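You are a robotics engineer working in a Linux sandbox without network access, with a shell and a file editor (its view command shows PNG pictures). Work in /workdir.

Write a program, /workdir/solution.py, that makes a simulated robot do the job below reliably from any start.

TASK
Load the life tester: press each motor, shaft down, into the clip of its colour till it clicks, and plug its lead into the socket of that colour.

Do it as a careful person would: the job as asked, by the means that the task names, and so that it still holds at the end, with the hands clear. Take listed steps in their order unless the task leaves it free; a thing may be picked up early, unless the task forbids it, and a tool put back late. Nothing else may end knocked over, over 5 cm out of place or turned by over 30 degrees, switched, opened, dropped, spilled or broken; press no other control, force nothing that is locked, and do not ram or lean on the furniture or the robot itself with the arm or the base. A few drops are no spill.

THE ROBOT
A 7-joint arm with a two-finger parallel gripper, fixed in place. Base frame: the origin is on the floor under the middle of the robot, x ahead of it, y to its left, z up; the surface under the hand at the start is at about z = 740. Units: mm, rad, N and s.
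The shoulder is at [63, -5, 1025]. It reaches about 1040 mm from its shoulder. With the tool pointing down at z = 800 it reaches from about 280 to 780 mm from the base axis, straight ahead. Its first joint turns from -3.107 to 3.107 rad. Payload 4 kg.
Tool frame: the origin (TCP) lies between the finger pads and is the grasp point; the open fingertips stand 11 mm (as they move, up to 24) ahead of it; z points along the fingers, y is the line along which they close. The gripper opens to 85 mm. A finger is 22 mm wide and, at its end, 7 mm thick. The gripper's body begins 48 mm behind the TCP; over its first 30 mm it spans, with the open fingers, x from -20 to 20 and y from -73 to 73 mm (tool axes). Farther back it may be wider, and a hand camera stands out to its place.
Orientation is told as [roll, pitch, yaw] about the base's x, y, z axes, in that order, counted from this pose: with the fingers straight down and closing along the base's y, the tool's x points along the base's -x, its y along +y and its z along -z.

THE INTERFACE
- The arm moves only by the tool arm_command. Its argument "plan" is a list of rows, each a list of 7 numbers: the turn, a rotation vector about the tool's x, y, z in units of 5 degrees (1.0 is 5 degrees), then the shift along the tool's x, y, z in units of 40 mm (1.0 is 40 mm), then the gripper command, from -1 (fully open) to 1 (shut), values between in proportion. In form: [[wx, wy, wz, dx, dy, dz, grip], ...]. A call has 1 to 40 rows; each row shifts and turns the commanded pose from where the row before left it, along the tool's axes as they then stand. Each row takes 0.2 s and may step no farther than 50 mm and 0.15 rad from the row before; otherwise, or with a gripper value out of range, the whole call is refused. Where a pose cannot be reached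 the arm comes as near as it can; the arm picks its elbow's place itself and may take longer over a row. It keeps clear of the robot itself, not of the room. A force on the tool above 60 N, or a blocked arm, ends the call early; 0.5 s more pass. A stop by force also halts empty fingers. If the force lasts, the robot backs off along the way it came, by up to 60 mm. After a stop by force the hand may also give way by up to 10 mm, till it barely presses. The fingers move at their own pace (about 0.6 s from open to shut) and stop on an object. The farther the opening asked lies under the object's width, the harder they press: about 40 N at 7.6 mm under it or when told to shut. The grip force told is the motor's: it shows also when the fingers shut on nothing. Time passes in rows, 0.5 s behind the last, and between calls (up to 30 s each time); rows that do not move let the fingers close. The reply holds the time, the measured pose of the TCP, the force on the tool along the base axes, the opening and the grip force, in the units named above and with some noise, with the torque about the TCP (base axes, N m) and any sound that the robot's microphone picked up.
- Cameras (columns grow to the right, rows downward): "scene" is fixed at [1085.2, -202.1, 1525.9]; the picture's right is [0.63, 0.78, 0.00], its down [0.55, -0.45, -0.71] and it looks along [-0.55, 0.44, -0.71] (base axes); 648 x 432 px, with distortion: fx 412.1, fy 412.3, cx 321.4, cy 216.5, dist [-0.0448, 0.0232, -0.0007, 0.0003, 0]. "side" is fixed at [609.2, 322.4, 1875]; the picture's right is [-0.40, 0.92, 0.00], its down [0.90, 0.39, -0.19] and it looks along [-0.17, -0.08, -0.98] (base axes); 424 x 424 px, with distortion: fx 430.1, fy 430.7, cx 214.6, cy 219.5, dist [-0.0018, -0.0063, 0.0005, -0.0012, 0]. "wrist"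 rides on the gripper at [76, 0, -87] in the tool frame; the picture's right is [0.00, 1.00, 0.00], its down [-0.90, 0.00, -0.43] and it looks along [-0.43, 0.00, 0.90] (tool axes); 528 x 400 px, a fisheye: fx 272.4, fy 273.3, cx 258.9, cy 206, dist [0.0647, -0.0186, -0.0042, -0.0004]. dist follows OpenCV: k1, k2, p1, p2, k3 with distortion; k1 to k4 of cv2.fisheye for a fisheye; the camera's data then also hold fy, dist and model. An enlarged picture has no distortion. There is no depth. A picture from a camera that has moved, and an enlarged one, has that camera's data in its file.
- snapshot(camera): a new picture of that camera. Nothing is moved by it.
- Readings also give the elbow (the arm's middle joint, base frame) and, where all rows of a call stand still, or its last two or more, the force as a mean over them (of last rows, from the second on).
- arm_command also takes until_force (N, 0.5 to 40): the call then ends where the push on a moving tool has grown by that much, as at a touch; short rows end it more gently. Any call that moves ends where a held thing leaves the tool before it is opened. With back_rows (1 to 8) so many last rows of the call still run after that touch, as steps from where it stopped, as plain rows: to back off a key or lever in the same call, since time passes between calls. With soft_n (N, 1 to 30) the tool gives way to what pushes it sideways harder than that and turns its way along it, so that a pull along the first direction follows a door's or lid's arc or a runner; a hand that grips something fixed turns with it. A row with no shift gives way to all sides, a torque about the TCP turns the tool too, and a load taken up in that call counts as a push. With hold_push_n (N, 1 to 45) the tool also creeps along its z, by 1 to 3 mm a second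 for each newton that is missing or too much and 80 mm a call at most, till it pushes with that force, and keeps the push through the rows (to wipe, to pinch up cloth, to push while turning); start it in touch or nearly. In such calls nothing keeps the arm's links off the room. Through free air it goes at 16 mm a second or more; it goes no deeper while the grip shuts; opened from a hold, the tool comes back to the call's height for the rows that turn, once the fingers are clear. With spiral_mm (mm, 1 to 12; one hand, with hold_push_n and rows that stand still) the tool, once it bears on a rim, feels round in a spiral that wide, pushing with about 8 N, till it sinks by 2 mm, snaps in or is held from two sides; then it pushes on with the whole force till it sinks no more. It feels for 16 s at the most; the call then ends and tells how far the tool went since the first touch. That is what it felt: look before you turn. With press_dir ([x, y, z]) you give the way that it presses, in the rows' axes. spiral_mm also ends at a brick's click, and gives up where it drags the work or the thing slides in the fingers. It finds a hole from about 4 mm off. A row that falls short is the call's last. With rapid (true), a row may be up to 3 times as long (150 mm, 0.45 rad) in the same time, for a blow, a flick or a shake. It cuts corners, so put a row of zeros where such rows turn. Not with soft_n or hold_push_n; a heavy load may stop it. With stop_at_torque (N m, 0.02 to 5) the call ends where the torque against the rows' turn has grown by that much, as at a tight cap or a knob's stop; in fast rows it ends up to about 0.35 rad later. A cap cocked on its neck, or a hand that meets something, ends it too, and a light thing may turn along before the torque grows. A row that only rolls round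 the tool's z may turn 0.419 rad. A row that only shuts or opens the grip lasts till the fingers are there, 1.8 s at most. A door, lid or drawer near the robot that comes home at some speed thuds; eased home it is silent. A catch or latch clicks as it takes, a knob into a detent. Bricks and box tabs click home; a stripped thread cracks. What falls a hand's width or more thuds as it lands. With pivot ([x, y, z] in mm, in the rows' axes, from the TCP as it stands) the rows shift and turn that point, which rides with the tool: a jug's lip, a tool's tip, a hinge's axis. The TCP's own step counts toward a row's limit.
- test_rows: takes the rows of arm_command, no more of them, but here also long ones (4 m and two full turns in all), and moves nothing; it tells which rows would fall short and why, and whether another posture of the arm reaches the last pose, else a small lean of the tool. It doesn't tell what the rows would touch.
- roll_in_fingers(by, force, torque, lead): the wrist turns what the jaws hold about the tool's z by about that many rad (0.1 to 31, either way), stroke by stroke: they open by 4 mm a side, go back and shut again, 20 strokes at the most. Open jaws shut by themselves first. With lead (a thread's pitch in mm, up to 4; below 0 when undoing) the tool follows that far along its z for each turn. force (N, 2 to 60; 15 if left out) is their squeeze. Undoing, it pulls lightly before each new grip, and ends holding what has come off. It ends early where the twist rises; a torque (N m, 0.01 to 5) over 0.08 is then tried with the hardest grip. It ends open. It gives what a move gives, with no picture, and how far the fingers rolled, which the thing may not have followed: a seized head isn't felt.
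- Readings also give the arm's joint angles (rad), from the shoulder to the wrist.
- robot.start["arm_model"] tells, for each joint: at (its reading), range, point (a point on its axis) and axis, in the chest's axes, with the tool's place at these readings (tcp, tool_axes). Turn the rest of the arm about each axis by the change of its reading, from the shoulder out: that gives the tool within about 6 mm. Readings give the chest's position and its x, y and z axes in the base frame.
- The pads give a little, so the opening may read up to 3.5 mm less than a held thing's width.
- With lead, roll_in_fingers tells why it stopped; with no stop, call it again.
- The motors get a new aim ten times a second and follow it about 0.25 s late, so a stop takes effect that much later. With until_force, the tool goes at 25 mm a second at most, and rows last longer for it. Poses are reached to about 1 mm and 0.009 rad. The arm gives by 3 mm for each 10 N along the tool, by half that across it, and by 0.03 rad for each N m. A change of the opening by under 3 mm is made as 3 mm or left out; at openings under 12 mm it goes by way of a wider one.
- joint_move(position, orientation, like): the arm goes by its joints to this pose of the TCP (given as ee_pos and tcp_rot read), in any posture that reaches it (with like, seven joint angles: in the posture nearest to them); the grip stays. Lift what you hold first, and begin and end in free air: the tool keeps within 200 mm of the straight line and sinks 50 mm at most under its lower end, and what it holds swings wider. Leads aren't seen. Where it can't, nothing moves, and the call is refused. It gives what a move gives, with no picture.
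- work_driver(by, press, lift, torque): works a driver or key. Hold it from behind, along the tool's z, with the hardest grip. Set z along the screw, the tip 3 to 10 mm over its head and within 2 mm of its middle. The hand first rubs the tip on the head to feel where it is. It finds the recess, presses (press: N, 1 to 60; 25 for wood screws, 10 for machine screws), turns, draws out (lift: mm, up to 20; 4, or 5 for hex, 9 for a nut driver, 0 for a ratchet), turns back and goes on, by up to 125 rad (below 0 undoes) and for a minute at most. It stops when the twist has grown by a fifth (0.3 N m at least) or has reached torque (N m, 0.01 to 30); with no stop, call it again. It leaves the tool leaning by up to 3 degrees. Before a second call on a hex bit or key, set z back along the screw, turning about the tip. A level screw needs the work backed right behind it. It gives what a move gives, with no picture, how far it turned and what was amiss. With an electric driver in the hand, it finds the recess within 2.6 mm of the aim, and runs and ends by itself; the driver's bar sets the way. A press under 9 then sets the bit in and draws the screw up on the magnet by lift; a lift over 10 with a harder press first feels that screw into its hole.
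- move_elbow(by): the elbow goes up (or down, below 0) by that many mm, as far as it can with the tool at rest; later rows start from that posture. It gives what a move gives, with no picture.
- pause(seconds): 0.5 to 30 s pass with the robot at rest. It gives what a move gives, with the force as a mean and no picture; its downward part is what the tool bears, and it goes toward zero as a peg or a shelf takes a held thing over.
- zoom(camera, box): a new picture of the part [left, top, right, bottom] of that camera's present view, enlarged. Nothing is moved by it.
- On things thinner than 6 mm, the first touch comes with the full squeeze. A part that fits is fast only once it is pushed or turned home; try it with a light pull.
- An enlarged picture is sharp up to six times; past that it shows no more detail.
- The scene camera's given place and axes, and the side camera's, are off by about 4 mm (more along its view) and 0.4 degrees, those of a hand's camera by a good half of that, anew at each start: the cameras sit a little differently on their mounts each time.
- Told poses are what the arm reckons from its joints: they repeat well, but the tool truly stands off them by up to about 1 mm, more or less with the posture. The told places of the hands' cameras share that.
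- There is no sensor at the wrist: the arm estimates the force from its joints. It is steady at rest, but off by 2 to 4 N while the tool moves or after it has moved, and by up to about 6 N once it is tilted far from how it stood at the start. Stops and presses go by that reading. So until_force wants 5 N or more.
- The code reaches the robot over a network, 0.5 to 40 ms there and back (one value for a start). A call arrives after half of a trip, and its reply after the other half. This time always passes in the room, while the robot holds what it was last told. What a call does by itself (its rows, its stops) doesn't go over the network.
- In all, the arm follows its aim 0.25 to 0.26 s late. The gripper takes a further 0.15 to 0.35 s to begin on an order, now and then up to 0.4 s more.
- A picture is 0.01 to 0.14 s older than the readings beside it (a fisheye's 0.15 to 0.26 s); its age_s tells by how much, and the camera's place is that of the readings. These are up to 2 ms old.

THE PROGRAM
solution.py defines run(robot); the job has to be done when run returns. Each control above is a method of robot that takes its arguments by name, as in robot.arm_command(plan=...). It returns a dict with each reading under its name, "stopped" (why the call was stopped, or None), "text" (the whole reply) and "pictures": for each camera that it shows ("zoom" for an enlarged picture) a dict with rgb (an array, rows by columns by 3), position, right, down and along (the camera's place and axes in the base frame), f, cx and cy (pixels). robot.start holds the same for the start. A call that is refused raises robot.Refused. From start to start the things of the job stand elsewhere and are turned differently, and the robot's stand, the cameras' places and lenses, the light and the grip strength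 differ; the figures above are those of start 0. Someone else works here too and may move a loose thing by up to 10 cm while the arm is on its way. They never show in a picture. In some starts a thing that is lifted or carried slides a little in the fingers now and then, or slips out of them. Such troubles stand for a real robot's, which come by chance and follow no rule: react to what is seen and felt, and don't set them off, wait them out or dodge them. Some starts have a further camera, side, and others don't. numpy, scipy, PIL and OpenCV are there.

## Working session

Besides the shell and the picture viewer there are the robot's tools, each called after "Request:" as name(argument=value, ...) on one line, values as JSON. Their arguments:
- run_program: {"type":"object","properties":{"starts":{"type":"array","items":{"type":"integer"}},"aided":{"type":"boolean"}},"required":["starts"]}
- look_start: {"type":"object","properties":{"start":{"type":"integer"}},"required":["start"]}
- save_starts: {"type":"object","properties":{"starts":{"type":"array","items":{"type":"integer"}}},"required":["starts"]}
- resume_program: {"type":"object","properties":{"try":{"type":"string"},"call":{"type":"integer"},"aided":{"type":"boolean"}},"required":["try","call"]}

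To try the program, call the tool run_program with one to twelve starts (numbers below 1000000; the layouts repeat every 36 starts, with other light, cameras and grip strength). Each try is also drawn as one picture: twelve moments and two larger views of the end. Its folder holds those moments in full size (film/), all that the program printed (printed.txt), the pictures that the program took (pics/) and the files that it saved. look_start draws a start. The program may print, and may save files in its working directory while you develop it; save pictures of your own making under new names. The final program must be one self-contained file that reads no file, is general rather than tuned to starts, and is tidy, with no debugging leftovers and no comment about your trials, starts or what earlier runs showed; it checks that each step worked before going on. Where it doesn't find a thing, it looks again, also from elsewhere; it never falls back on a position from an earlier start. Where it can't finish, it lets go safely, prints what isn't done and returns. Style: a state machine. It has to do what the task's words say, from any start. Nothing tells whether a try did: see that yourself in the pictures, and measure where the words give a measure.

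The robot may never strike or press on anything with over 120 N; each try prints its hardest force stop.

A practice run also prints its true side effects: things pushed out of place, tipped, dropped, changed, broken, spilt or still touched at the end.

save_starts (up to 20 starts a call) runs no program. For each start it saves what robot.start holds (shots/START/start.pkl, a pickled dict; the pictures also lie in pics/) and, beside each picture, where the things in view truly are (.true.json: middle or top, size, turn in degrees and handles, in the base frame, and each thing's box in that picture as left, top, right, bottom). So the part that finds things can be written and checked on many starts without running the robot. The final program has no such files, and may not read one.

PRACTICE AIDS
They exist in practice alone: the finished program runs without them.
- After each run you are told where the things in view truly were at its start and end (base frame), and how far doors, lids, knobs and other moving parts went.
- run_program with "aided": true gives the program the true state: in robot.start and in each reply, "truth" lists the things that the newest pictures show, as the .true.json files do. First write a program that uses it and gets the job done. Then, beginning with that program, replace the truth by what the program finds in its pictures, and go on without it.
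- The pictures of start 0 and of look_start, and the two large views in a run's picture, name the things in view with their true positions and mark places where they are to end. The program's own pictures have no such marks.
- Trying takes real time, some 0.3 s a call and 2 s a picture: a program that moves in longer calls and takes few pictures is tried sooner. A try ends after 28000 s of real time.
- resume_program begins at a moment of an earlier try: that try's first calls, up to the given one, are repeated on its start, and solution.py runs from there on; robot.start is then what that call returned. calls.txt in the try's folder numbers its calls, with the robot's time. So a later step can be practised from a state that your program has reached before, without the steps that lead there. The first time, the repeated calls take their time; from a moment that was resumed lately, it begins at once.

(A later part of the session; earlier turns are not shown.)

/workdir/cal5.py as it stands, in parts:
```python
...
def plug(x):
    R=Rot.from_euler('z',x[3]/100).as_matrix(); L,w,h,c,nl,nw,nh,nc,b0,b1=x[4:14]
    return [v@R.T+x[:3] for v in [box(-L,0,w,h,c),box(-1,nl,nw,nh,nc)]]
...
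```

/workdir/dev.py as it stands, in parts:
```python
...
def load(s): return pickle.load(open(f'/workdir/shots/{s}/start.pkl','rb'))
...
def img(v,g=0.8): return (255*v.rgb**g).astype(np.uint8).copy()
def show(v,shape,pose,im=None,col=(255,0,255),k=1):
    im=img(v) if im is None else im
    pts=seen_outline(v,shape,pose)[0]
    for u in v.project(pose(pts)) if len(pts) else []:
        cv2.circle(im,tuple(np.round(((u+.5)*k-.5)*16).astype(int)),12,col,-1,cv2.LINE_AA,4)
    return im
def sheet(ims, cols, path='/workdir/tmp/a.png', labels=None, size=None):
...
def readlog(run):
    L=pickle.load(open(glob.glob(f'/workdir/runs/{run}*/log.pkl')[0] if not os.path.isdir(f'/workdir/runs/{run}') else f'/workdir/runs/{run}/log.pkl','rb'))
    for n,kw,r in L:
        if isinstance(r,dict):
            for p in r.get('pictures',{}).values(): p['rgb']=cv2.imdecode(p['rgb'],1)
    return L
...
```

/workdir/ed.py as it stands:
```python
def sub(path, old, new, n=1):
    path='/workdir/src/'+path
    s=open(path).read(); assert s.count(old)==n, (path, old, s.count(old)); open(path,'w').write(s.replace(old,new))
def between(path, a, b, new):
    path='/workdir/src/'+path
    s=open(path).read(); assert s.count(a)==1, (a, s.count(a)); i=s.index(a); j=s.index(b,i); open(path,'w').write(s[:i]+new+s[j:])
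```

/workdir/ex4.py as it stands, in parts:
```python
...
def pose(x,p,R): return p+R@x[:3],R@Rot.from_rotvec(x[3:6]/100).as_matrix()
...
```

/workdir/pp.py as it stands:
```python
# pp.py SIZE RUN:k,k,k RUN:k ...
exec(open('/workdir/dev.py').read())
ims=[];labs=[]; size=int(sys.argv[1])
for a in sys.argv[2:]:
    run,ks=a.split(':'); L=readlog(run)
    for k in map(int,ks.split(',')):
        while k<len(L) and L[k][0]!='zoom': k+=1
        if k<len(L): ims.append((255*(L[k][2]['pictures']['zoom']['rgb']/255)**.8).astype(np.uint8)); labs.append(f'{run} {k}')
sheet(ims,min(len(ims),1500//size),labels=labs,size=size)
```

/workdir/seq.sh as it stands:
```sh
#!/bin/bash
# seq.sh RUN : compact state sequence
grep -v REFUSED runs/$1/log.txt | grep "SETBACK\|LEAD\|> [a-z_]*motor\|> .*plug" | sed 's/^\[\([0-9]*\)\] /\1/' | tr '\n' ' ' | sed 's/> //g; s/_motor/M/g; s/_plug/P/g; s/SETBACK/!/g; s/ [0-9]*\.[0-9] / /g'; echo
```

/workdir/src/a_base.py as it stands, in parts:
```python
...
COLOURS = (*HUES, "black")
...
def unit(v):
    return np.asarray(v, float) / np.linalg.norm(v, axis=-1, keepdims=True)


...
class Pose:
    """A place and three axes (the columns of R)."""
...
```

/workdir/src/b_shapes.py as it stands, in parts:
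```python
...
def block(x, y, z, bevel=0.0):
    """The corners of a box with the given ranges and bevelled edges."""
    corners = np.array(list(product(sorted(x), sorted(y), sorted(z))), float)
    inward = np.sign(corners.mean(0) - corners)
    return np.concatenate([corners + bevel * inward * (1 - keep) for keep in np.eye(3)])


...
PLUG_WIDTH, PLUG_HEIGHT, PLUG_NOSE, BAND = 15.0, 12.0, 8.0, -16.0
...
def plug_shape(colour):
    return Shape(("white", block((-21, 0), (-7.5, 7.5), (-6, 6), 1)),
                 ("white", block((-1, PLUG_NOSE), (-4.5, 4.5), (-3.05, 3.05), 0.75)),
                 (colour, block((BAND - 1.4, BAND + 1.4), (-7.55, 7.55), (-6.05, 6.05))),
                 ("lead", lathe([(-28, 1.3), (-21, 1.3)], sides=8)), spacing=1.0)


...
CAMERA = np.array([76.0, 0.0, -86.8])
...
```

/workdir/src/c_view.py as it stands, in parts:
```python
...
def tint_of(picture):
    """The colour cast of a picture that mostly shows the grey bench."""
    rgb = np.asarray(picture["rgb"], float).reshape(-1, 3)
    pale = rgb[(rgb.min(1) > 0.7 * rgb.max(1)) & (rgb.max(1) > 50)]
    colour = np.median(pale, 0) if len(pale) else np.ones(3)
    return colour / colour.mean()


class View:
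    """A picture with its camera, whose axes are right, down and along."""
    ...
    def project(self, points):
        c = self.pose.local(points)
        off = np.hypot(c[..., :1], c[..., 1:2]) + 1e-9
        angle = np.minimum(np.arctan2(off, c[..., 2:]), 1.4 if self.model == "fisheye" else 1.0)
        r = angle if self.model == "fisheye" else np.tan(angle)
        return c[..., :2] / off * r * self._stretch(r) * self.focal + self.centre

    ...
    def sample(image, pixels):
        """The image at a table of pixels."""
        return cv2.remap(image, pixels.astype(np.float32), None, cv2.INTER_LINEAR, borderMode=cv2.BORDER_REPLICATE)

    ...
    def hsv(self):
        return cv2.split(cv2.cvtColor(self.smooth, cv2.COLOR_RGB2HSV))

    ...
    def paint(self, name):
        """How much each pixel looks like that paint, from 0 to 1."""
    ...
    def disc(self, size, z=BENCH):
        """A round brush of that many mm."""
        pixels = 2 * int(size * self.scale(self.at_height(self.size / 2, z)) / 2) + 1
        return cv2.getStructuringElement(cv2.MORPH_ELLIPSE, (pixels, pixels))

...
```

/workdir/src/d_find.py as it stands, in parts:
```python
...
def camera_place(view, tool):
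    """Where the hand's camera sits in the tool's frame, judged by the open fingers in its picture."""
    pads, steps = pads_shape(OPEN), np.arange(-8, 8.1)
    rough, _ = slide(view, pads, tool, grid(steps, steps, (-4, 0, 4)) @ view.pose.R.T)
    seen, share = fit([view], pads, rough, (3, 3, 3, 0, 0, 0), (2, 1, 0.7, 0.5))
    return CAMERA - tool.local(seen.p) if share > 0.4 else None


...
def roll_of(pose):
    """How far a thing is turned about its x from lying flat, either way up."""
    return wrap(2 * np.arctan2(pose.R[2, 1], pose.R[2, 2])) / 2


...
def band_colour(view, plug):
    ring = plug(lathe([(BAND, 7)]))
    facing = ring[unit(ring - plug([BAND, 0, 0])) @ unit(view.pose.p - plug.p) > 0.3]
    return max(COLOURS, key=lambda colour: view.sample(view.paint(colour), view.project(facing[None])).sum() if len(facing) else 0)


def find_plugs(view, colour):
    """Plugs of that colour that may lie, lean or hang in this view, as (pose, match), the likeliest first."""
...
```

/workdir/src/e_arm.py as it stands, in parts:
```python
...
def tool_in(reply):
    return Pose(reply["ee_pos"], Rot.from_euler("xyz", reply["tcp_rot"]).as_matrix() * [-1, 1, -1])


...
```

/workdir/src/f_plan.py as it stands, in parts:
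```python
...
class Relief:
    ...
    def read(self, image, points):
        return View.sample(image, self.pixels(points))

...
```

View /workdir/tmp/a.png

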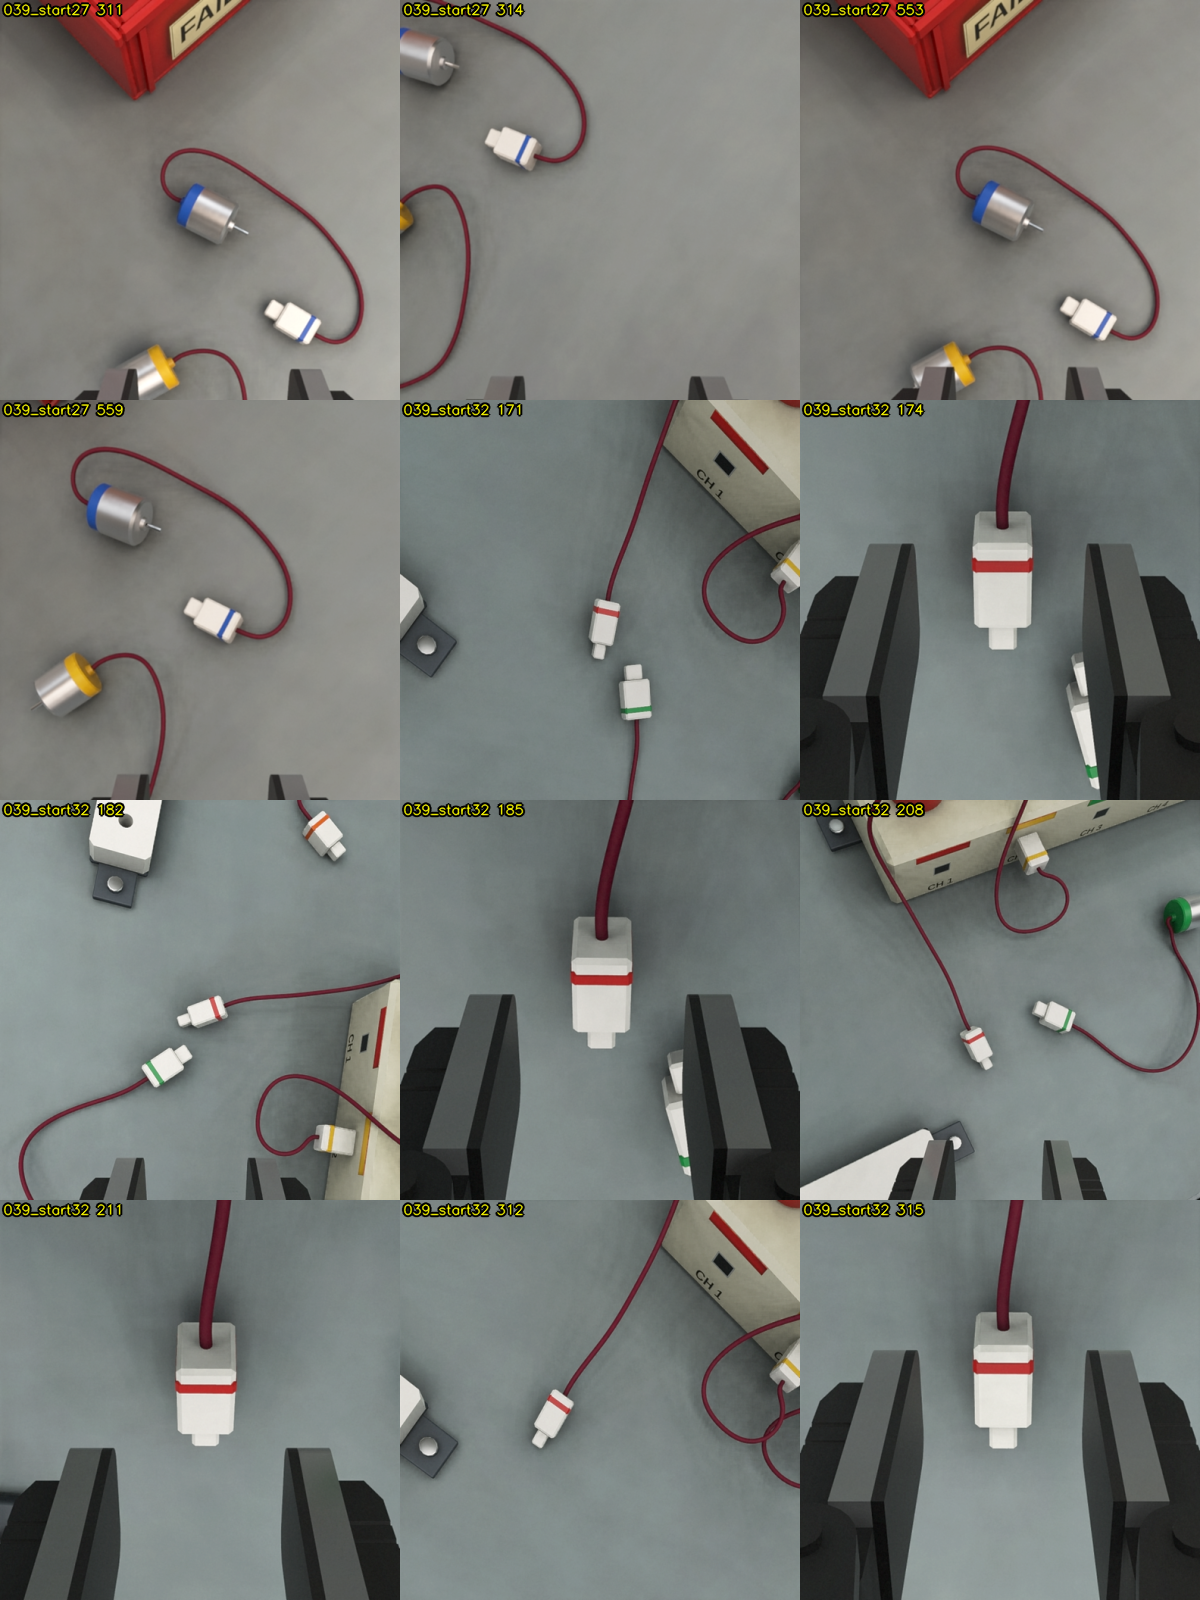

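```bash
cd /workdir && for s in 30 31 34 35; do echo == $s; ./seq.sh 039_start$s | sed 's/[0-9]*planM [0-9]*carryM [0-9]*standM [0-9]*turnM [0-9]*pressM/OKM/g; s/[0-9]*planP [0-9]*carryP [0-9]*insertP [0-9]*plugged/OKP/g'; done; grep -v REFUSED runs/039_start27/log.txt | awk -F'[][]' '($2>=69 && $2<=137) || ($2>=233 && $2<=283)' | grep -v "> \|down" | cut -c1-120
```

```text
== 30
24findM 27planM 27LEAD ACROSS 27findP 42hoistM 52layM 56findM OKM 109findP OKP 143findM 147planM 157layM 161findM OKM 207findP OKP 227findM 231planM 241layM 245findM OKM 291findP OKP 311findM OKM 357findP OKP 381findM 385planM 397! yellow dropped 397findM 401planM 413! yellow dropped 413findM 417planM 429! yellow dropped 429findM OKM 475findP OKP 495findM 499planM 499findP 523! yellow plug not found 523findM 526planM 537! yellow dropped 537findM 541planM 551layM 555findM OKM 601findP OKP 
== 31
24findM 27planM 39layM 44findM 48planM 58layM 63! black moved again 63findM OKM 105findP OKP 125findM 129planM 129findP 205! orange plug not found 205findM 205searchM 226findM 229planM 239layM 243findM OKM 285findP 289planP 297carryP 300insertP 305! orange dropped 305findP OKP 327findM 331planM 341layM 345findM OKM 388findP OKP 408findM 412planM 422layM 427findM OKM 469findP 473planP 480! green missed 480findP OKP 504findM OKM 547findP OKP 567findM OKM 609findP OKP 
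== 34
24findM 27planM 39layM 43findM 47planM 57carryM 60standM 66! black dropped 66findM OKM 112findP OKP 132findM 136planM 146layM 150findM OKM 197findP 201planP 207carryP 212! orange dropped 212findP OKP 232findM OKM 279findP 301! blue plug not found 301findP 322! blue plug not found 322findP 343! blue plug not found 343turnM 354pressM 375findM OKM 418findP OKP 440findP 447planP 453shiftP 458findP 462planP 469! blue missed 469findP 473planP 477! blue missed 477findP OKP 499findM 503planM 513layM 517findM OKM 559findP OKP 579findM 583planM 590! red missed 590findM 594planM 594LEAD ACROSS 594findP 600hoistM 612layM 616findM 626planM 636layM 640! red moved again 640findM OKM 682findP OKP 
== 35
24findM 42searchM 66! black not found 66findP 81hoistM 91layM 95findM 105planM 115layM 119! black moved again 119findM OKM 161findP 192! black plug not found 192turnM 203pressM 212findM 216planM 226layM 230findM OKM 277findP OKP 297findP 301planP 307shiftP 312findP OKP 332findM OKM 374findP OKP 394findM OKM 436findP OKP 458findM 462planM 472layM 476findM OKM 518findP OKP 538findM 542planM 552carryM 555standM 559LEAD UNDER 564! red dropped 564findM 568planM 578! red dropped 578findM OKM 620findP 624planP 632carryP 635insertP 640! red dropped 640turnM 652pressM 657findP OKP 
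[69] truth [] True
[73] plug black (array([-136.5,   -6.8,  -63.7]), -0.77, -1.56) 0.96
[73] plan black 7 0.7 [27.  -5.   3.2  3.1  0.   0. ] turn -2.4 lean 0.0
[76] hover [-0.2  0.9  0.8] 747.7 pitch 0.4 roll 1.57 0.94
[79] width 12.0
[80] SETBACK black missed 26.7
[84] plug black (array([-136.2,   -6.9,  -63.4]), -0.76, -1.57) 0.94
[84] plan black 7 1.1 [27.  -5.   3.2  3.1  0.  -0.2] turn -2.4 lean 0.0
[87] hover [0.6 0.9 0.5] 747.7 pitch 0.39 roll -1.57 0.94
[90] width 12.0
[91] SETBACK black missed 26.7
[95] plug black (array([-136.6,   -5.8,  -63.5]), -0.76, -1.51) 0.9
[95] plan black 6 0.2 [27  0  3  0  0  0] turn 0.8 lean 0.0
[98] hover [-1.7 -0.1 -0. ] 747.4 pitch 0.39 roll 1.57 0.85
[101] width 12.0
[110] plug black (array([-18.8,  -3.9, -32.8]), -3.14, -0.8) 0.41
[113] plug black (array([-156.5,    7. ,  -45.6]), -0.31, -1.5) 0.81
[116] plug black (array([-160.5,    2.7,  -63.2]), -0.3, 1.55) 0.83
[119] plug black None 0
[122] plug black (array([-159.8,    2. ,  -63.2]), -0.28, -1.53) 0.95
[125] plug black None 0
[128] plug black None 0
[131] plug black None 0
[134] plug black None 0
[137] plug black None 0
[137] SETBACK black plug not found 26.7
[233] truth [([600.0, -343.0, 810.0], 48.0)] True
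[237] plug orange (array([-88.7, -25.2, -61.6]), -2.1, -1.01) 0.86
[237] plan orange 7 1.6 [21.  -5.   3.2  3.1  0.  -0.4] turn -1.0 lean 0.0
[240] hover [ 1.2  1.7 -0.4] 749.1 pitch 0.74 roll -0.98 0.86
[243] width 12.7
[244] SETBACK orange missed 21.1
[248] plug orange (array([-22.2,   0.7, -26.8]), 3.14, -0.79) 0.43
[251] plug orange (array([-88.9, -23.8, -61.7]), -1.99, -1.11) 0.82
[254] plug orange (array([-89. , -24.9, -62.7]), -1.61, 0.29) 1.0
[257] plug orange (array([-37.2, -14.1, -40.7]), 1.93, 0.06) 0.31
[260] plug orange None 0
[263] plug orange None 0
[266] plug orange None 0
[269] plug orange None 0
[272] plug orange None 0
[272] SETBACK orange plug not found 21.1
[275] plug orange (array([-89.1, -22.5, -61.6]), -1.98, -1.1) 0.96
[275] plan orange 7 3.1 [27.  -5.   3.2  3.1  0.  -0.4] turn -1.2 lean 0.0
[278] hover [0.2 0.5 0.6] 748.9 pitch 0.71 roll -1.07 0.87
[281] width 0.0
[282] SETBACK orange missed 26.7
```

```bash
cd /workdir && grep -v REFUSED runs/039_start34/log.txt | awk -F'[][]' '($2>=279 && $2<=345) || ($2>=440 && $2<=480)' | grep -v "> \|down\|None" | cut -c1-120;  grep -v REFUSED runs/039_start35/log.txt | awk -F'[][]' '($2>=161 && $2<=192) || ($2>=297 && $2<=303)' | grep -v "> \|down" | cut -c1-120; python pp.py 400 039_start27:110,119,248 039_start34:283,304,325 039_start35:165,168,301
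```

```text
[279] truth [([650.0, -231.0, 810.0], 28.0)] True
[301] SETBACK blue plug not found 36.4
[322] SETBACK blue plug not found 36.4
[343] SETBACK blue plug not found 36.4
[440] truth [([603.0, -169.0, 767.0], -90.0)] 0
[444] plug blue (array([-70.8, -15.1, -63.6]), 1.08, -1.55) 0.98
[447] plug blue (array([-70.9, -15.2, -63.7]), 1.08, -1.56) 0.96
[447] plan blue 6 2.0 [21.  12.   3.   3.1  0.   0.4] turn -1.1 lean -3.14
[450] hover [ 0.9  0.6 -0.3] 747.0 pitch 0.4 roll -1.57 0.96
[453] width 12.0
[462] plug blue (array([-87.5,  -2.5, -63.7]), 0.92, -1.56) 0.96
[462] plan blue 7 1.2 [27.  -5.   3.2  3.1  0.   0. ] turn -4.1 lean 0.0
[465] hover [ 1.1  0.8 -0.3] 747.1 pitch 0.4 roll 1.57 0.84
[468] width 12.0
[469] SETBACK blue missed 26.8
[473] plug blue (array([-87.9,  -3.6, -63.6]), 0.94, -1.53) 0.96
[473] plan blue 7 1.9 [21.  -5.   3.2  3.1  0.  -0.2] turn -4.1 lean 0.0
[476] hover [0. 0. 0.] 746.9 pitch 0.39 roll -1.53 0.0
[477] SETBACK blue missed 20.8
[161] truth [] True
[165] plug black (array([-45.2,  54.9, -40.2]), 2.14, 0.67) 0.45
[168] plug black (array([-118.7,  -23. ,  -53.9]), -0.06, 0.01) 0.91
[171] plug black (array([-118.1,  -23. ,  -53.9]), -0.07, 0.01) 0.9
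[174] plug black None 0
[177] plug black (array([-208.9, -163.4,  -39.5]), 2.81, 1.55) 0.43
[180] plug black (array([-219.2, -221.6,  -41.3]), -1.56, -0.16) 0.4
[183] plug black None 0
[186] plug black None 0
[189] plug black None 0
[192] plug black None 0
[192] SETBACK black plug not found 36.4
[297] truth [([553.0, -343.0, 767.0], 90.0)] 0
[301] plug black (array([-125. ,  -22.7,  -61.3]), -0.09, 0.02) 0.9
[301] plan black 6 0.0 [27  0  3  0  0  0] turn 0.1 lean 0.0
```

View /workdir/tmp/a.png

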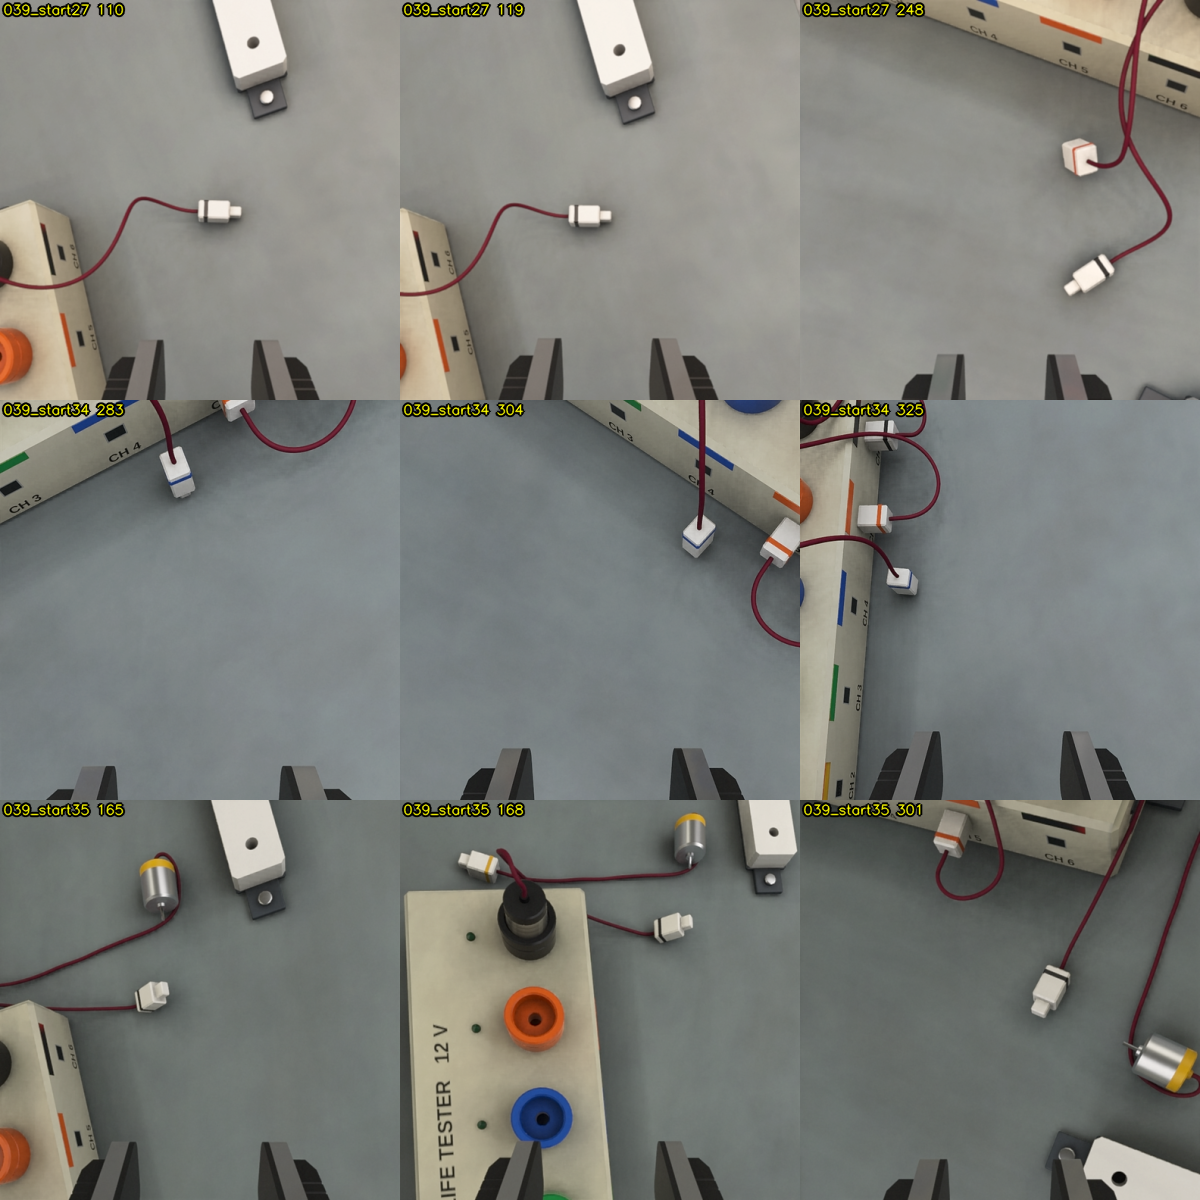

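```bash
cd /workdir && cat src/d_find.py
```

```text
# ---------------------------------------------------------------- finding things

def camera_place(view, tool):
    """Where the hand's camera sits in the tool's frame, judged by the open fingers in its picture."""
    pads, steps = pads_shape(OPEN), np.arange(-8, 8.1)
    rough, _ = slide(view, pads, tool, grid(steps, steps, (-4, 0, 4)) @ view.pose.R.T)
    seen, share = fit([view], pads, rough, (3, 3, 3, 0, 0, 0), (2, 1, 0.7, 0.5))
    return CAMERA - tool.local(seen.p) if share > 0.4 else None


def clip_row(view):
    """The clips that stand in a row in this view: the row's direction, and their places by colour."""
    marks = [(colour, place) for colour in COLOURS
             for place, _ in view.blobs(view.paint(colour) > 0.5, BENCH + RIM_HEIGHT - 8, 450, 1900)]
    best, row = 2.0, None
    for (colour_a, a), (colour_b, b) in combinations(marks, 2):
        span = np.linalg.norm(b - a)
        steps = round(span / PITCH)
        if colour_a == colour_b or not 1 <= steps <= 5 or abs(span - steps * PITCH) > 12:
            continue
        members, score = {}, 0.0
        for colour, place in marks:
            k = round((place - a) @ (b - a) / span ** 2 * steps)
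            miss = np.linalg.norm(place - a - (b - a) * k / steps)
            if 0 <= k <= steps and miss < 10 and colour not in members:
                members[colour] = place
                score += 1 - miss / 30
        if score > best:
            best, row = score, (unit(b - a), members)
    return row


def rough_tester(row):
    """The pose of the middle of a row of clips, facing the robot."""
    along, members = row
    middle = np.mean(list(members.values()), 0)
    back = np.cross(along, UP)
    return upright([*middle[:2], BENCH + RIM_HEIGHT], heading_of(back * np.sign(back @ middle)))


def best_matches(view, shape, anchor, places, pitch):
    """The best pose of a shape with its anchor point at one of these places, and the best that faces the other way."""
    middle, turns = places.mean(0), Rot.from_euler("ZY", grid(np.arange(24) * np.pi / 12, [pitch])[:, :2]).as_matrix()
    matches = sorted((slide(view, shape, Pose(middle - R @ anchor, R), places - middle, gap=1.4) for R in turns),
                     key=lambda one: -one[1])
    reverse = next(one for one in matches if abs(wrap(one[0].heading - matches[0][0].heading)) > 2.1)
    return [pose for pose, match in (matches[0], reverse) if match > max(0.2, 0.6 * matches[0][1])]


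def match_of(view, shape, pose, gap=0.9):
    return slide(view, shape, pose, np.zeros((1, 3)), gap)[1]


def roll_of(pose):
    """How far a thing is turned about its x from lying flat, either way up."""
    return wrap(2 * np.arctan2(pose.R[2, 1], pose.R[2, 2])) / 2


def settle_motor(view, shape, pose):
    """Fits a motor on the bench from a pose of about the right height and pitch, and gives its match."""
    pose, _ = fit([view], shape, pose, (3, 3, 0.3, 0, 0.01, 0.15), (3, 2, 1.2))
    pose, _ = fit([view], shape, pose, (2, 2, 1.5, 0, 0.04, 0.05), (1.2, 0.8))
    return pose, match_of(view, shape, pose)


def spots(view, pixels, z, spacing=1.5):
    """The places of these pixels at that height, thinned out."""
    return np.unique((view.at_height(pixels, z)[:, :2] / spacing).round(), axis=0) @ np.eye(2, 3) * spacing + UP * z


def find_motors(view, colour):
    """Motors of that colour that may lie or lean in this view, as (pose, match), the likeliest first."""
    mask = np.uint8(view.paint(colour) > 0.55)
    if colour == "black":
        mask &= cv2.dilate(np.uint8(view.paint("lead") > 0.5), view.disc(26))
    shape, found = motor_shape(colour), []
    for _, pixels in view.blobs(cv2.erode(mask, view.disc(3)), BENCH + MOTOR_RADIUS, 6, 900):
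        fits = []
        for pitch in (0, 0.3, 0.6):
            places = spots(view, pixels, BENCH + MOTOR_RADIUS * np.cos(pitch) + 23 * np.sin(pitch))
            near = np.unique((places[:, None] + grid((-1.5, 0, 1.5), (-1.5, 0, 1.5))).reshape(-1, 3), axis=0)
            settled = (settle_motor(view, shape, pose) for pose in best_matches(view, shape, [3, 0, 0], near, pitch))
            fits += [(pose, match - 0.12 * pitch) for pose, match in settled]
            if any(match > 0.5 for _, match in fits):
                break
        found += sorted(fits, key=lambda one: -one[1])[:1]
    return sorted(found, key=lambda one: -one[1])


def lifted(view, pose, lift):
    """A plug's pose moved along the line of sight till it is so high over the bench."""
    ray = pose([BAND, 0, 0]) - view.pose.p
    lowest = min(pose(corners)[:, 2].min() for _, corners in plug_shape("black").parts[:2])
    return Pose(pose.p + ray * (BENCH + lift - lowest) / ray[2], pose.R)


def settle_plug(view, shape, pose, lift):
    """Fits a plug that its lead may hold on any edge; gives it with a rating."""
    fits = []
    for roll in np.arange(4) * np.pi / 4:
        guess, _ = fit([view], shape, lifted(view, pose.nudged([0, 0, 0, roll, 0, 0]), lift),
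                       (*[2 + lift / 4] * 3, 0.15, 0.15, 0.15), (2.5, 1.5, 1))
        guess, share = fit([view], shape, guess if lift else lifted(view, guess, 0), (1, 1, 1, 0.2, 0.1, 0.1), (1, 0.6))
        fits.append((guess, share + match_of(view, shape, guess, 0.4) - 0.06 * (lift > 0)))
    return max(fits, key=lambda one: one[1])


def band_colour(view, plug):
    ring = plug(lathe([(BAND, 7)]))
    facing = ring[unit(ring - plug([BAND, 0, 0])) @ unit(view.pose.p - plug.p) > 0.3]
    return max(COLOURS, key=lambda colour: view.sample(view.paint(colour), view.project(facing[None])).sum() if len(facing) else 0)


def find_plugs(view, colour):
    """Plugs of that colour that may lie, lean or hang in this view, as (pose, match), the likeliest first."""
    white = (cv2.morphologyEx(view.whiteness, cv2.MORPH_TOPHAT, view.disc(26)) > 0.6) & (view.hsv[2] > 1.1 * view.grey)
    white = cv2.morphologyEx(cv2.morphologyEx(np.uint8(white), cv2.MORPH_OPEN, view.disc(1.5)), cv2.MORPH_CLOSE, view.disc(7))
    band = np.uint8(view.paint(colour) > (0.05 if colour == "black" else 0.3)) & white
    band = cv2.morphologyEx(cv2.morphologyEx(band, cv2.MORPH_OPEN, view.disc(1.2)), cv2.MORPH_CLOSE, view.disc(5))
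    shape, found, steps = plug_shape(colour), [], np.arange(-7.5, 7.6, 1.5)
    for place, _ in view.blobs(band, BENCH + PLUG_HEIGHT, 6, 170):
        guesses = []
        for heading, pitch, lift in product(np.arange(24) * np.pi / 12, (0, -0.5, 0.5, -1, 1), (0, 10, 22)):
            R = Rot.from_euler("ZY", [heading, pitch]).as_matrix()
            pose = lifted(view, Pose(place - R[:, 0] * BAND, R), lift)
            guesses.append((*slide(view, shape, pose, grid(steps, steps), gap=1.4), lift))
        guesses.sort(key=lambda guess: -guess[1])
        tried = [next(guess for guess in guesses if guess[2] == lift) for lift in (0, 10, 22)]
        tried.append(next(guess for guess in guesses if guess[2] == 0 and abs(guess[0].R[2, 0]) < 0.1))
        pose, _ = max((settle_plug(view, shape, pose, lift) for pose, _, lift in tried), key=lambda one: one[1])
        if band_colour(view, pose) == colour:
            found.append((pose, match_of(view, shape, pose)))
    return sorted(found, key=lambda one: -one[1])


def refind_motor(view, colour, pose):
    """A motor close to where it was seen before, and its match."""
    shape, steps = motor_shape(colour), np.arange(-10, 10.1)
    return settle_motor(view, shape, slide(view, shape, pose, grid(steps, steps))[0])


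def refind_plug(view, colour, pose):
    return next(iter(find_plugs(view, colour)), (pose, 0.0))


def lead_over(view, points):
    """How many of these points a lead covers in the picture."""
    return (view.sample(view.paint("lead"), view.project(points[None])) > 0.55).sum()


def lead_before(view, socket):
    return lead_over(view, socket(grid([-2], np.arange(-9, 9.1), np.arange(-7, 7.1)))) > 8


def lead_across(view, motor):
    return lead_over(view, motor(grid(np.arange(7, 26), np.arange(-9, 9.1), [9]))) > 8


def lead_under(view, motor):
    return lead_over(view, motor(grid(MOTOR_BODY + np.arange(1, 14), np.arange(-9, 9.1)))) > 1


def in_clip(view, colour, clip):
    """The pose of a clip with its motor in it, and the match."""
    steps, fits = np.arange(-4, 4.1), []
    for height in (CAP_HOME, CAP_LOOSE):
        shape = loaded_shape(colour, height)
        pose, share = fit([view], shape, slide(view, shape, clip, grid(steps, steps))[0], (1.5, 1.5, 0.5, 0, 0, 0), (2, 1, 0.7))
        fits.append((pose, (share + match_of(view, shape, pose, 0.4)) / 2))
    return max(fits, key=lambda one: one[1])


def in_socket(view, colour, socket):
    """The pose of a plug that sticks in its socket, and the match."""
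    return slide(view, plug_shape(colour), socket, grid(np.arange(-9, 2, 0.25), np.arange(-2, 2.1)) @ socket.R.T, gap=0.5)


def in_fingers(view, shape, held):
    """The pose in the tool's frame of a held thing that may have slid or swung, if it can be made out."""
    def rated(pose, doubt):
        pose, share = fit([view], shape, pose, doubt, (1.5, 1, 0.6))
        return share + match_of(view, shape, pose, 0.5), share, view.tool.inverse() * pose

    unmoved = rated(view.tool * held, (0.7, 0.3, 0.7, 0, 0.01, 0.005))
    steps, contact = np.arange(-12, 12.1), Pose([0, 0, fingertip(view.width) - 6], np.eye(3))
    shifts = grid(steps, [0], steps) @ view.tool.R.T
    swung = [view.tool * contact.nudged([0, 0, 0, 0, pitch, 0]) * contact.inverse() * held
             for pitch in np.linspace(-1.5, 1.5, 21)]
    guesses = sorted((slide(view, shape, pose, shifts, gap=0.6) for pose in swung), key=lambda guess: -guess[1])
    moved = max((rated(pose, (2, 0.3, 2, 0, 0.1, 0.01)) for pose, _ in guesses[:5]), key=lambda one: one[0])
    dbg('in_fingers', np.array(unmoved[:2]) * 10, np.array(moved[:2]) * 10, held.local(moved[2].p), round(float((held.R.T @ moved[2].R)[2, 0]), 2))  #dbg
    if moved[0] > unmoved[0] + 0.15:
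        return moved[2] if moved[1] > 0.55 else None
    return unmoved[2] if unmoved[1] > 0.35 else None
```

```bash
cd /workdir && sed -n 1,125p src/c_view.py; grep -n "def plug_shape" -A14 src/b_shapes.py
```

```text
# ---------------------------------------------------------------- pictures

def tint_of(picture):
    """The colour cast of a picture that mostly shows the grey bench."""
    rgb = np.asarray(picture["rgb"], float).reshape(-1, 3)
    pale = rgb[(rgb.min(1) > 0.7 * rgb.max(1)) & (rgb.max(1) > 50)]
    colour = np.median(pale, 0) if len(pale) else np.ones(3)
    return colour / colour.mean()


class View:
    """A picture with its camera, whose axes are right, down and along."""

    def __init__(self, picture, place=None, tool=None, width=OPEN, tint=1.0):
        self.rgb = np.float32(np.asarray(picture["rgb"]) / 255 / tint).clip(0, 1)
        axes = np.array([picture[k] for k in ("right", "down", "along")]).T
        self.pose = Pose(picture["position"] if place is None else place, axes)
        self.focal = np.array([picture["f"], picture.get("fy", picture["f"])])
        self.centre = np.array([picture["cx"], picture["cy"]])
        self.model, self.dist = picture.get("model"), picture.get("dist")
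        self.size = np.array(self.rgb.shape[1::-1])
        self.tool, self.width, self.maps = tool, width, {}

    def _stretch(self, r):
        terms = self.dist if self.model == "fisheye" else self.dist[:2] if self.model else ()
        return 1 + sum(k * r ** (2 * i + 2) for i, k in enumerate(terms))

    def project(self, points):
        c = self.pose.local(points)
        off = np.hypot(c[..., :1], c[..., 1:2]) + 1e-9
        angle = np.minimum(np.arctan2(off, c[..., 2:]), 1.4 if self.model == "fisheye" else 1.0)
        r = angle if self.model == "fisheye" else np.tan(angle)
        return c[..., :2] / off * r * self._stretch(r) * self.focal + self.centre

    def rays(self, pixels):
        xy = (np.asarray(pixels, float) - self.centre) / self.focal
        r = seen = np.linalg.norm(xy, axis=-1, keepdims=True) + 1e-9
        for _ in range(6):
            r = seen / self._stretch(r)
        angle = r if self.model == "fisheye" else np.arctan(r)
        return np.concatenate([xy / seen * np.sin(angle), np.cos(angle)], -1) @ self.pose.R.T

    def at_height(self, pixels, z):
        d = self.rays(pixels)
        return self.pose.p + d * (z - self.pose.p[2]) / np.minimum(d[..., 2:], -0.05)

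    def scale(self, point):
        """Pixels to the millimetre at that point."""
        return self.focal[0] / np.linalg.norm(point - self.pose.p)

    @staticmethod
    def sample(image, pixels):
        """The image at a table of pixels."""
        return cv2.remap(image, pixels.astype(np.float32), None, cv2.INTER_LINEAR, borderMode=cv2.BORDER_REPLICATE)

    def shows(self, points):
        """Which points are in the picture and not behind the hand."""
        pixels = self.project(points)
        inside = ((pixels > 3) & (pixels < self.size - 4)).all(-1)
        return inside & (self.sample(self.hand_mask, pixels.reshape(len(pixels), -1, 2)).reshape(inside.shape) == 0)

    def mask_of(self, parts):
        mask = np.zeros(self.size[::-1], np.uint8)
        for corners in parts:
            cv2.fillConvexPoly(mask, cv2.convexHull(self.project(corners).round().astype(np.int32)), 1)
        return mask

    @cached_property
    def hand_mask(self):
        boxes = hand_boxes(self.width)[:9] if self.tool else []
        return self.mask_of(self.tool(block(*(box + [-0.5, 0.5]))) for box in boxes)

    @cached_property
    def smooth(self):
        return cv2.GaussianBlur(self.rgb, (0, 0), 0.7)

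    @cached_property
    def lab(self):
        return cv2.cvtColor(self.smooth, cv2.COLOR_RGB2Lab)

    @cached_property
    def hsv(self):
        return cv2.split(cv2.cvtColor(self.smooth, cv2.COLOR_RGB2HSV))

    @cached_property
    def grey(self):
        """The brightness of the pale ground."""
        _, saturation, value = self.hsv
        pale = (saturation < 0.3) & (self.hand_mask == 0)
        return float(np.median(value[pale])) if pale.any() else 0.5

    @cached_property
    def whiteness(self):
        """Rises by about 1 from any other paint to white, in the shade too."""
        return np.log(self.smooth.min(2) + 0.03) / 0.35

    def paint(self, name):
        """How much each pixel looks like that paint, from 0 to 1."""
        if name not in self.maps:
            hue, saturation, value = self.hsv
            if name in HUES or name == "lead":
                middle, below, above, pale = HUES.get(name, LEAD_HUE)
                off = (hue - middle + 180) % 360 - 180
                like = ramp(off / np.where(off < 0, -below, above), 1.4, 0.6)
                like *= ramp(saturation, pale, pale + 0.28) * ramp(value, 0.05, 0.12)
            elif name == "black":
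                like = ramp(value / self.grey, 0.75, 0.25) * ramp(saturation * value, 0.13, 0.06)
            else:
                like = ramp(value - self.grey, 0.08, 0.22) * ramp(saturation, 0.3, 0.15)
            self.maps[name] = like.astype(np.float32)
        return self.maps[name]

    def disc(self, size, z=BENCH):
        """A round brush of that many mm."""
        pixels = 2 * int(size * self.scale(self.at_height(self.size / 2, z)) / 2) + 1
        return cv2.getStructuringElement(cv2.MORPH_ELLIPSE, (pixels, pixels))

    def blobs(self, mask, z, least, most):
        """Middles and pixels of the mask's patches whose areas at that height lie between these."""
        count, labels, stats, middles = cv2.connectedComponentsWithStats(np.uint8((mask > 0) & (self.hand_mask == 0)))
        places = self.at_height(middles, z)
        areas = stats[:, 4] * (np.linalg.norm(places - self.pose.p, axis=1) / self.focal[0]) ** 2
        return [(places[k], np.argwhere(labels == k)[:, ::-1]) for k in range(1, count) if least < areas[k] < most]

75:def plug_shape(colour):
76-    return Shape(("white", block((-21, 0), (-7.5, 7.5), (-6, 6), 1)),
77-                 ("white", block((-1, PLUG_NOSE), (-4.5, 4.5), (-3.05, 3.05), 0.75)),
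78-                 (colour, block((BAND - 1.4, BAND + 1.4), (-7.55, 7.55), (-6.05, 6.05))),
79-                 ("lead", lathe([(-28, 1.3), (-21, 1.3)], sides=8)), spacing=1.0)
80-
81-
82-def motor_bulk(pose, margin=0.0):
83-    return pose(block((-margin, MOTOR_BODY + margin), *[(-MOTOR_RADIUS - margin, MOTOR_RADIUS + margin)] * 2))
84-
85-
86-def plug_bulk(pose, margin=0.0):
87-    return pose(block((-21 - margin, PLUG_NOSE + margin), *[(-PLUG_WIDTH / 2 - margin, PLUG_WIDTH / 2 + margin)] * 2))
88-
89-
```

```bash
cd /workdir && cat > t32.py <<'E'
from dev import *
import re
# collect find_plug views with colour
def plugviews(run):
    L=readlog(run); V={}
    st=L[0][2]; T=tool_in(st); cam=camera_place(View(st['pictures']['wrist'],T(CAMERA)),T)
    txt=open(f'runs/{run}/log.txt').read().split('\n')
    want={int(m[1]):(m[2],t) for t in txt for m in [re.match(r'\[(\d+)\] plug (\w+) ',t)] if m}
    tints=[];out=[]
    for k,(n,kw,r) in enumerate(L):
        if not isinstance(r,dict): continue
        if 'ee_pos' in r: last=r
        if n=='zoom':
            if L[k-2][0]=='joint_move': tints.append(tint_of(r['pictures']['zoom']))
            if k in want:
                T=tool_in(last); out.append(dict(run=run,k=k,colour=want[k][0],txt=want[k][1],args=(r['pictures']['zoom'],T(cam),T,last['width'],np.median(tints,0)),truth=[t for t in r.get('truth') or [] if t['name'].startswith(want[k][0]+'-')]))
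    return out
if __name__=='__main__':
    D=[]
    for d in sorted(glob.glob('runs/03[789]_start*')): D+=plugviews(d[5:])
    for d in D:
        p,c,T,w,t=d['args']; d['args']=(p,c,(T.p,T.R),w,t)
    pickle.dump(D,open('tmp/plugviews.pkl','wb')); print(len(D))
E
python t32.py; cat > t33.py <<'E'
from dev import *
D=pickle.load(open('tmp/plugviews.pkl','rb'))
def V(d):
    p,c,T,w,t=d['args']; return View(p,c,Pose(*T),w,t)
if __name__=='__main__':
  ims=[]
  for run,k in (('27',110),('27',248),('34',283),('34',325),('35',165)):
    d=next(d for d in D if d['run']=='039_start'+run and d['k']==k); view=V(d); colour=d['colour']
    white0 = (cv2.morphologyEx(view.whiteness, cv2.MORPH_TOPHAT, view.disc(26)) > 0.6) & (view.hsv[2] > 1.1 * view.grey)
    white = cv2.morphologyEx(cv2.morphologyEx(np.uint8(white0), cv2.MORPH_OPEN, view.disc(1.5)), cv2.MORPH_CLOSE, view.disc(7))
    band = np.uint8(view.paint(colour) > (0.05 if colour == "black" else 0.3)) & white
    band2 = cv2.morphologyEx(cv2.morphologyEx(band, cv2.MORPH_OPEN, view.disc(1.2)), cv2.MORPH_CLOSE, view.disc(5))
    print(view.grey, view.disc(1.2).shape)
    im=img(view)//2; im[white>0]=(120,120,120); im[white0]=200; im[band>0]=(255,0,0); im[band2>0]=(0,255,0); ims.append(im)
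  sheet(ims,3,size=450)
E
python t33.py
```

```text
438
0.5093550086021423 (3, 3)
0.4897577166557312 (3, 3)
0.4362053871154785 (3, 3)
0.44869956374168396 (3, 3)
0.3653297424316406 (3, 3)
```

View /workdir/tmp/a.png

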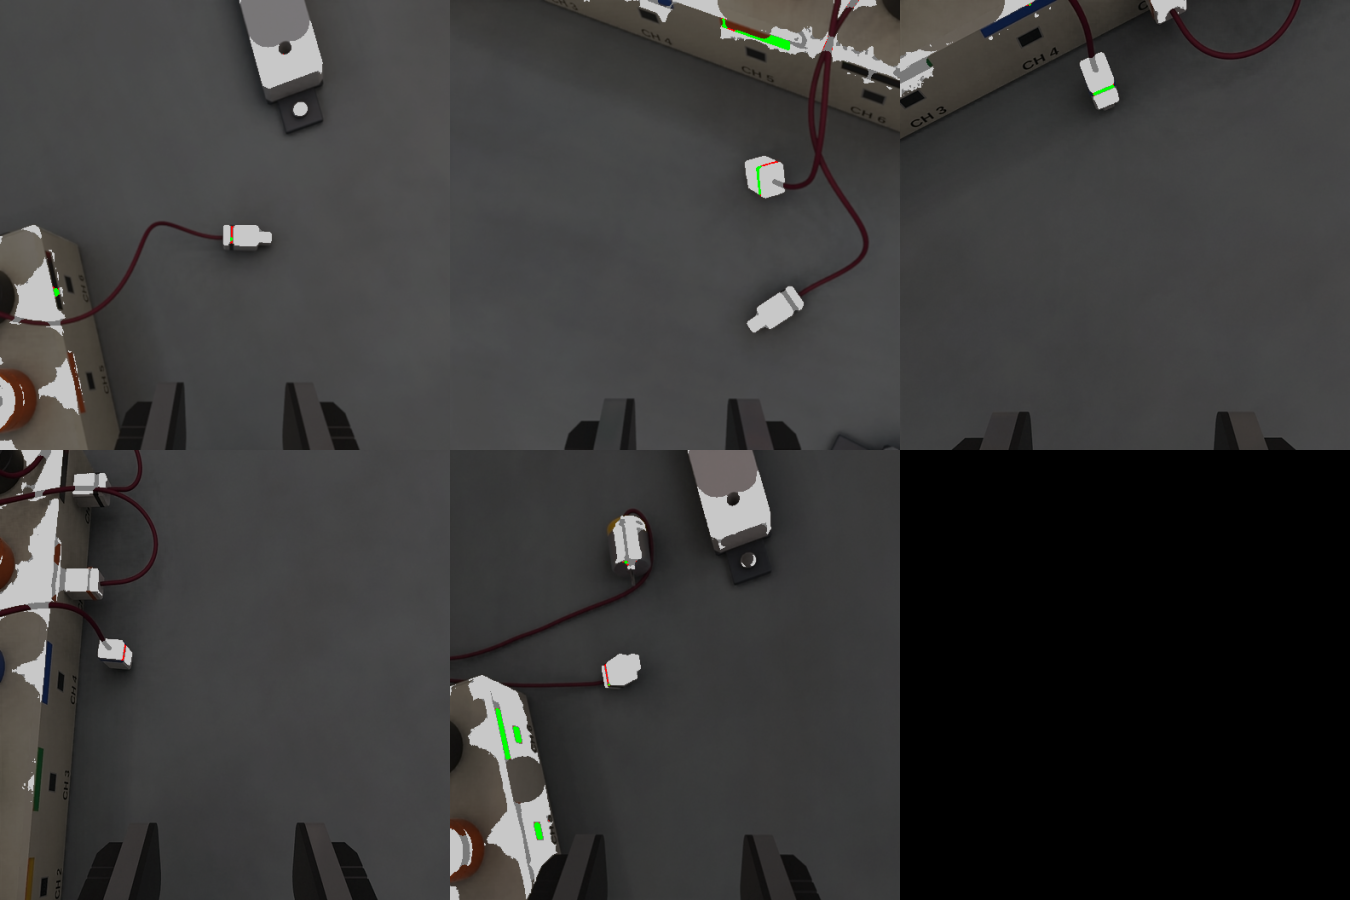

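```bash
cd /workdir && cat > tmp/e.py <<'E'
exec(open('ed.py').read())
sub('d_find.py','''    band = cv2.morphologyEx(cv2.morphologyEx(band, cv2.MORPH_OPEN, view.disc(1.2)), cv2.MORPH_CLOSE, view.disc(5))
''','''    band = cv2.morphologyEx(band, cv2.MORPH_CLOSE, view.disc(3))
''')
sub('d_find.py','(0, -0.5, 0.5, -1, 1), (0, 10, 22)','(0, -0.45, 0.45, -0.85, 0.85, 1.25), (0, 10, 22)')
E
python tmp/e.py; cat > t34.py <<'E'
from t33 import *
ims=[]
for run,k in (('27',110),('27',119),('27',248),('34',283),('34',304),('34',325),('35',165)):
    d=next(d for d in D if d['run']=='039_start'+run and d['k']==k); view=V(d); colour=d['colour']
    t=time.time(); f=find_plugs(view,colour); print(run,k,round(time.time()-t,1),[(p.p.round(),round(np.arcsin(-p.R[2,0]),2),round(roll_of(p),2),round(m,2)) for p,m in f],[t['centre'] for t in d['truth']])
    im=img(view)
    for p,m in f: show(view,plug_shape(colour),p,im)
    ims.append(im)
sheet(ims,4,size=400)
E
python t34.py
```

```text
27 110 3.6 [(array([ 441., -402.,  748.]), np.float64(0.2), np.float64(-1.56), 0.92), (array([ 581., -399.,  780.]), np.float64(-0.5), np.float64(0.73), 0.41)] []
27 119 4.9 [(array([ 441., -402.,  749.]), np.float64(0.24), np.float64(-1.11), 0.91), (array([ 589., -416.,  768.]), np.float64(-0.54), np.float64(0.69), 0.49), (array([ 567., -397.,  748.]), np.float64(0.86), np.float64(0.21), 0.39)] []
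27 248 3.3 [(array([ 512., -367.,  749.]), np.float64(0.81), np.float64(-1.1), 0.9), (array([ 587., -345.,  768.]), np.float64(-0.48), np.float64(0.8), 0.44)] [[510.0, -370.0, 753.0]]
34 283 1.7 [(array([ 577., -251.,  753.]), np.float64(1.56), np.float64(1.04), 0.86)] [[579.0, -251.0, 755.0]]
34 304 1.8 [] [[579.0, -251.0, 755.0]]
34 325 1.7 [] [[579.0, -251.0, 755.0]]
35 165 8.4 [(array([ 482., -428.,  757.]), np.float64(-0.63), np.float64(-0.04), 0.84), (array([ 581., -401.,  778.]), np.float64(-0.49), np.float64(-1.49), 0.43)] []
```

```bash
cd /workdir && cat > tmp/e.py <<'E'
exec(open('ed.py').read())
between('d_find.py','def band_colour','def find_plugs','''def band_colour(view, plug):
    band = plug(block(*np.array([(BAND - 0.7, BAND + 0.7), (-7.5, 7.5), (-6, 6)])))
    ring = np.vstack([np.linspace(a, b, 12) for a, b in combinations(band, 2) if 10 < np.linalg.norm(b - a) < 16])
    facing = unit(ring - band.mean(0)) @ unit(view.pose.p - plug.p)
    pixels = view.project(ring[None, facing > 0.5 * facing.max()])
    return max(COLOURS, key=lambda colour: view.sample(view.paint(colour), pixels).sum())


''')
E
python tmp/e.py; grep -n "def block" -A10 src/b_shapes.py; python t34.py
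```

```text
4:def block(x, y, z, bevel=0.0):
5-    """The corners of a box with the given ranges and bevelled edges."""
6-    corners = np.array(list(product(sorted(x), sorted(y), sorted(z))), float)
7-    inward = np.sign(corners.mean(0) - corners)
8-    return np.concatenate([corners + bevel * inward * (1 - keep) for keep in np.eye(3)])
9-
10-
11-def lathe(profile, axis=0, sides=32):
12-    """The corners of a turned part, from (place along the axis, radius) pairs."""
13-    a = np.arange(sides) * 2 * np.pi / sides
14-    rings = [np.stack([0 * a + s, r * np.cos(a), r * np.sin(a)], 1) for s, r in profile]
27 110 3.7 [(array([ 441., -402.,  748.]), np.float64(0.2), np.float64(-1.56), 0.92), (array([ 581., -399.,  780.]), np.float64(-0.5), np.float64(0.73), 0.41)] []
27 119 5.4 [(array([ 441., -402.,  749.]), np.float64(0.24), np.float64(-1.11), 0.91), (array([ 589., -416.,  768.]), np.float64(-0.54), np.float64(0.69), 0.49), (array([ 567., -397.,  748.]), np.float64(0.86), np.float64(0.21), 0.39)] []
27 248 3.7 [(array([ 512., -367.,  749.]), np.float64(0.81), np.float64(-1.1), 0.9), (array([ 587., -345.,  768.]), np.float64(-0.48), np.float64(0.8), 0.44)] [[510.0, -370.0, 753.0]]
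34 283 1.9 [(array([ 577., -251.,  753.]), np.float64(1.56), np.float64(1.04), 0.86)] [[579.0, -251.0, 755.0]]
34 304 1.8 [] [[579.0, -251.0, 755.0]]
34 325 1.8 [] [[579.0, -251.0, 755.0]]
35 165 8.9 [(array([ 482., -428.,  757.]), np.float64(-0.63), np.float64(-0.04), 0.84), (array([ 581., -401.,  778.]), np.float64(-0.49), np.float64(-1.49), 0.43), (array([ 565., -414.,  749.]), np.float64(0.94), np.float64(0.61), 0.41)] []
```

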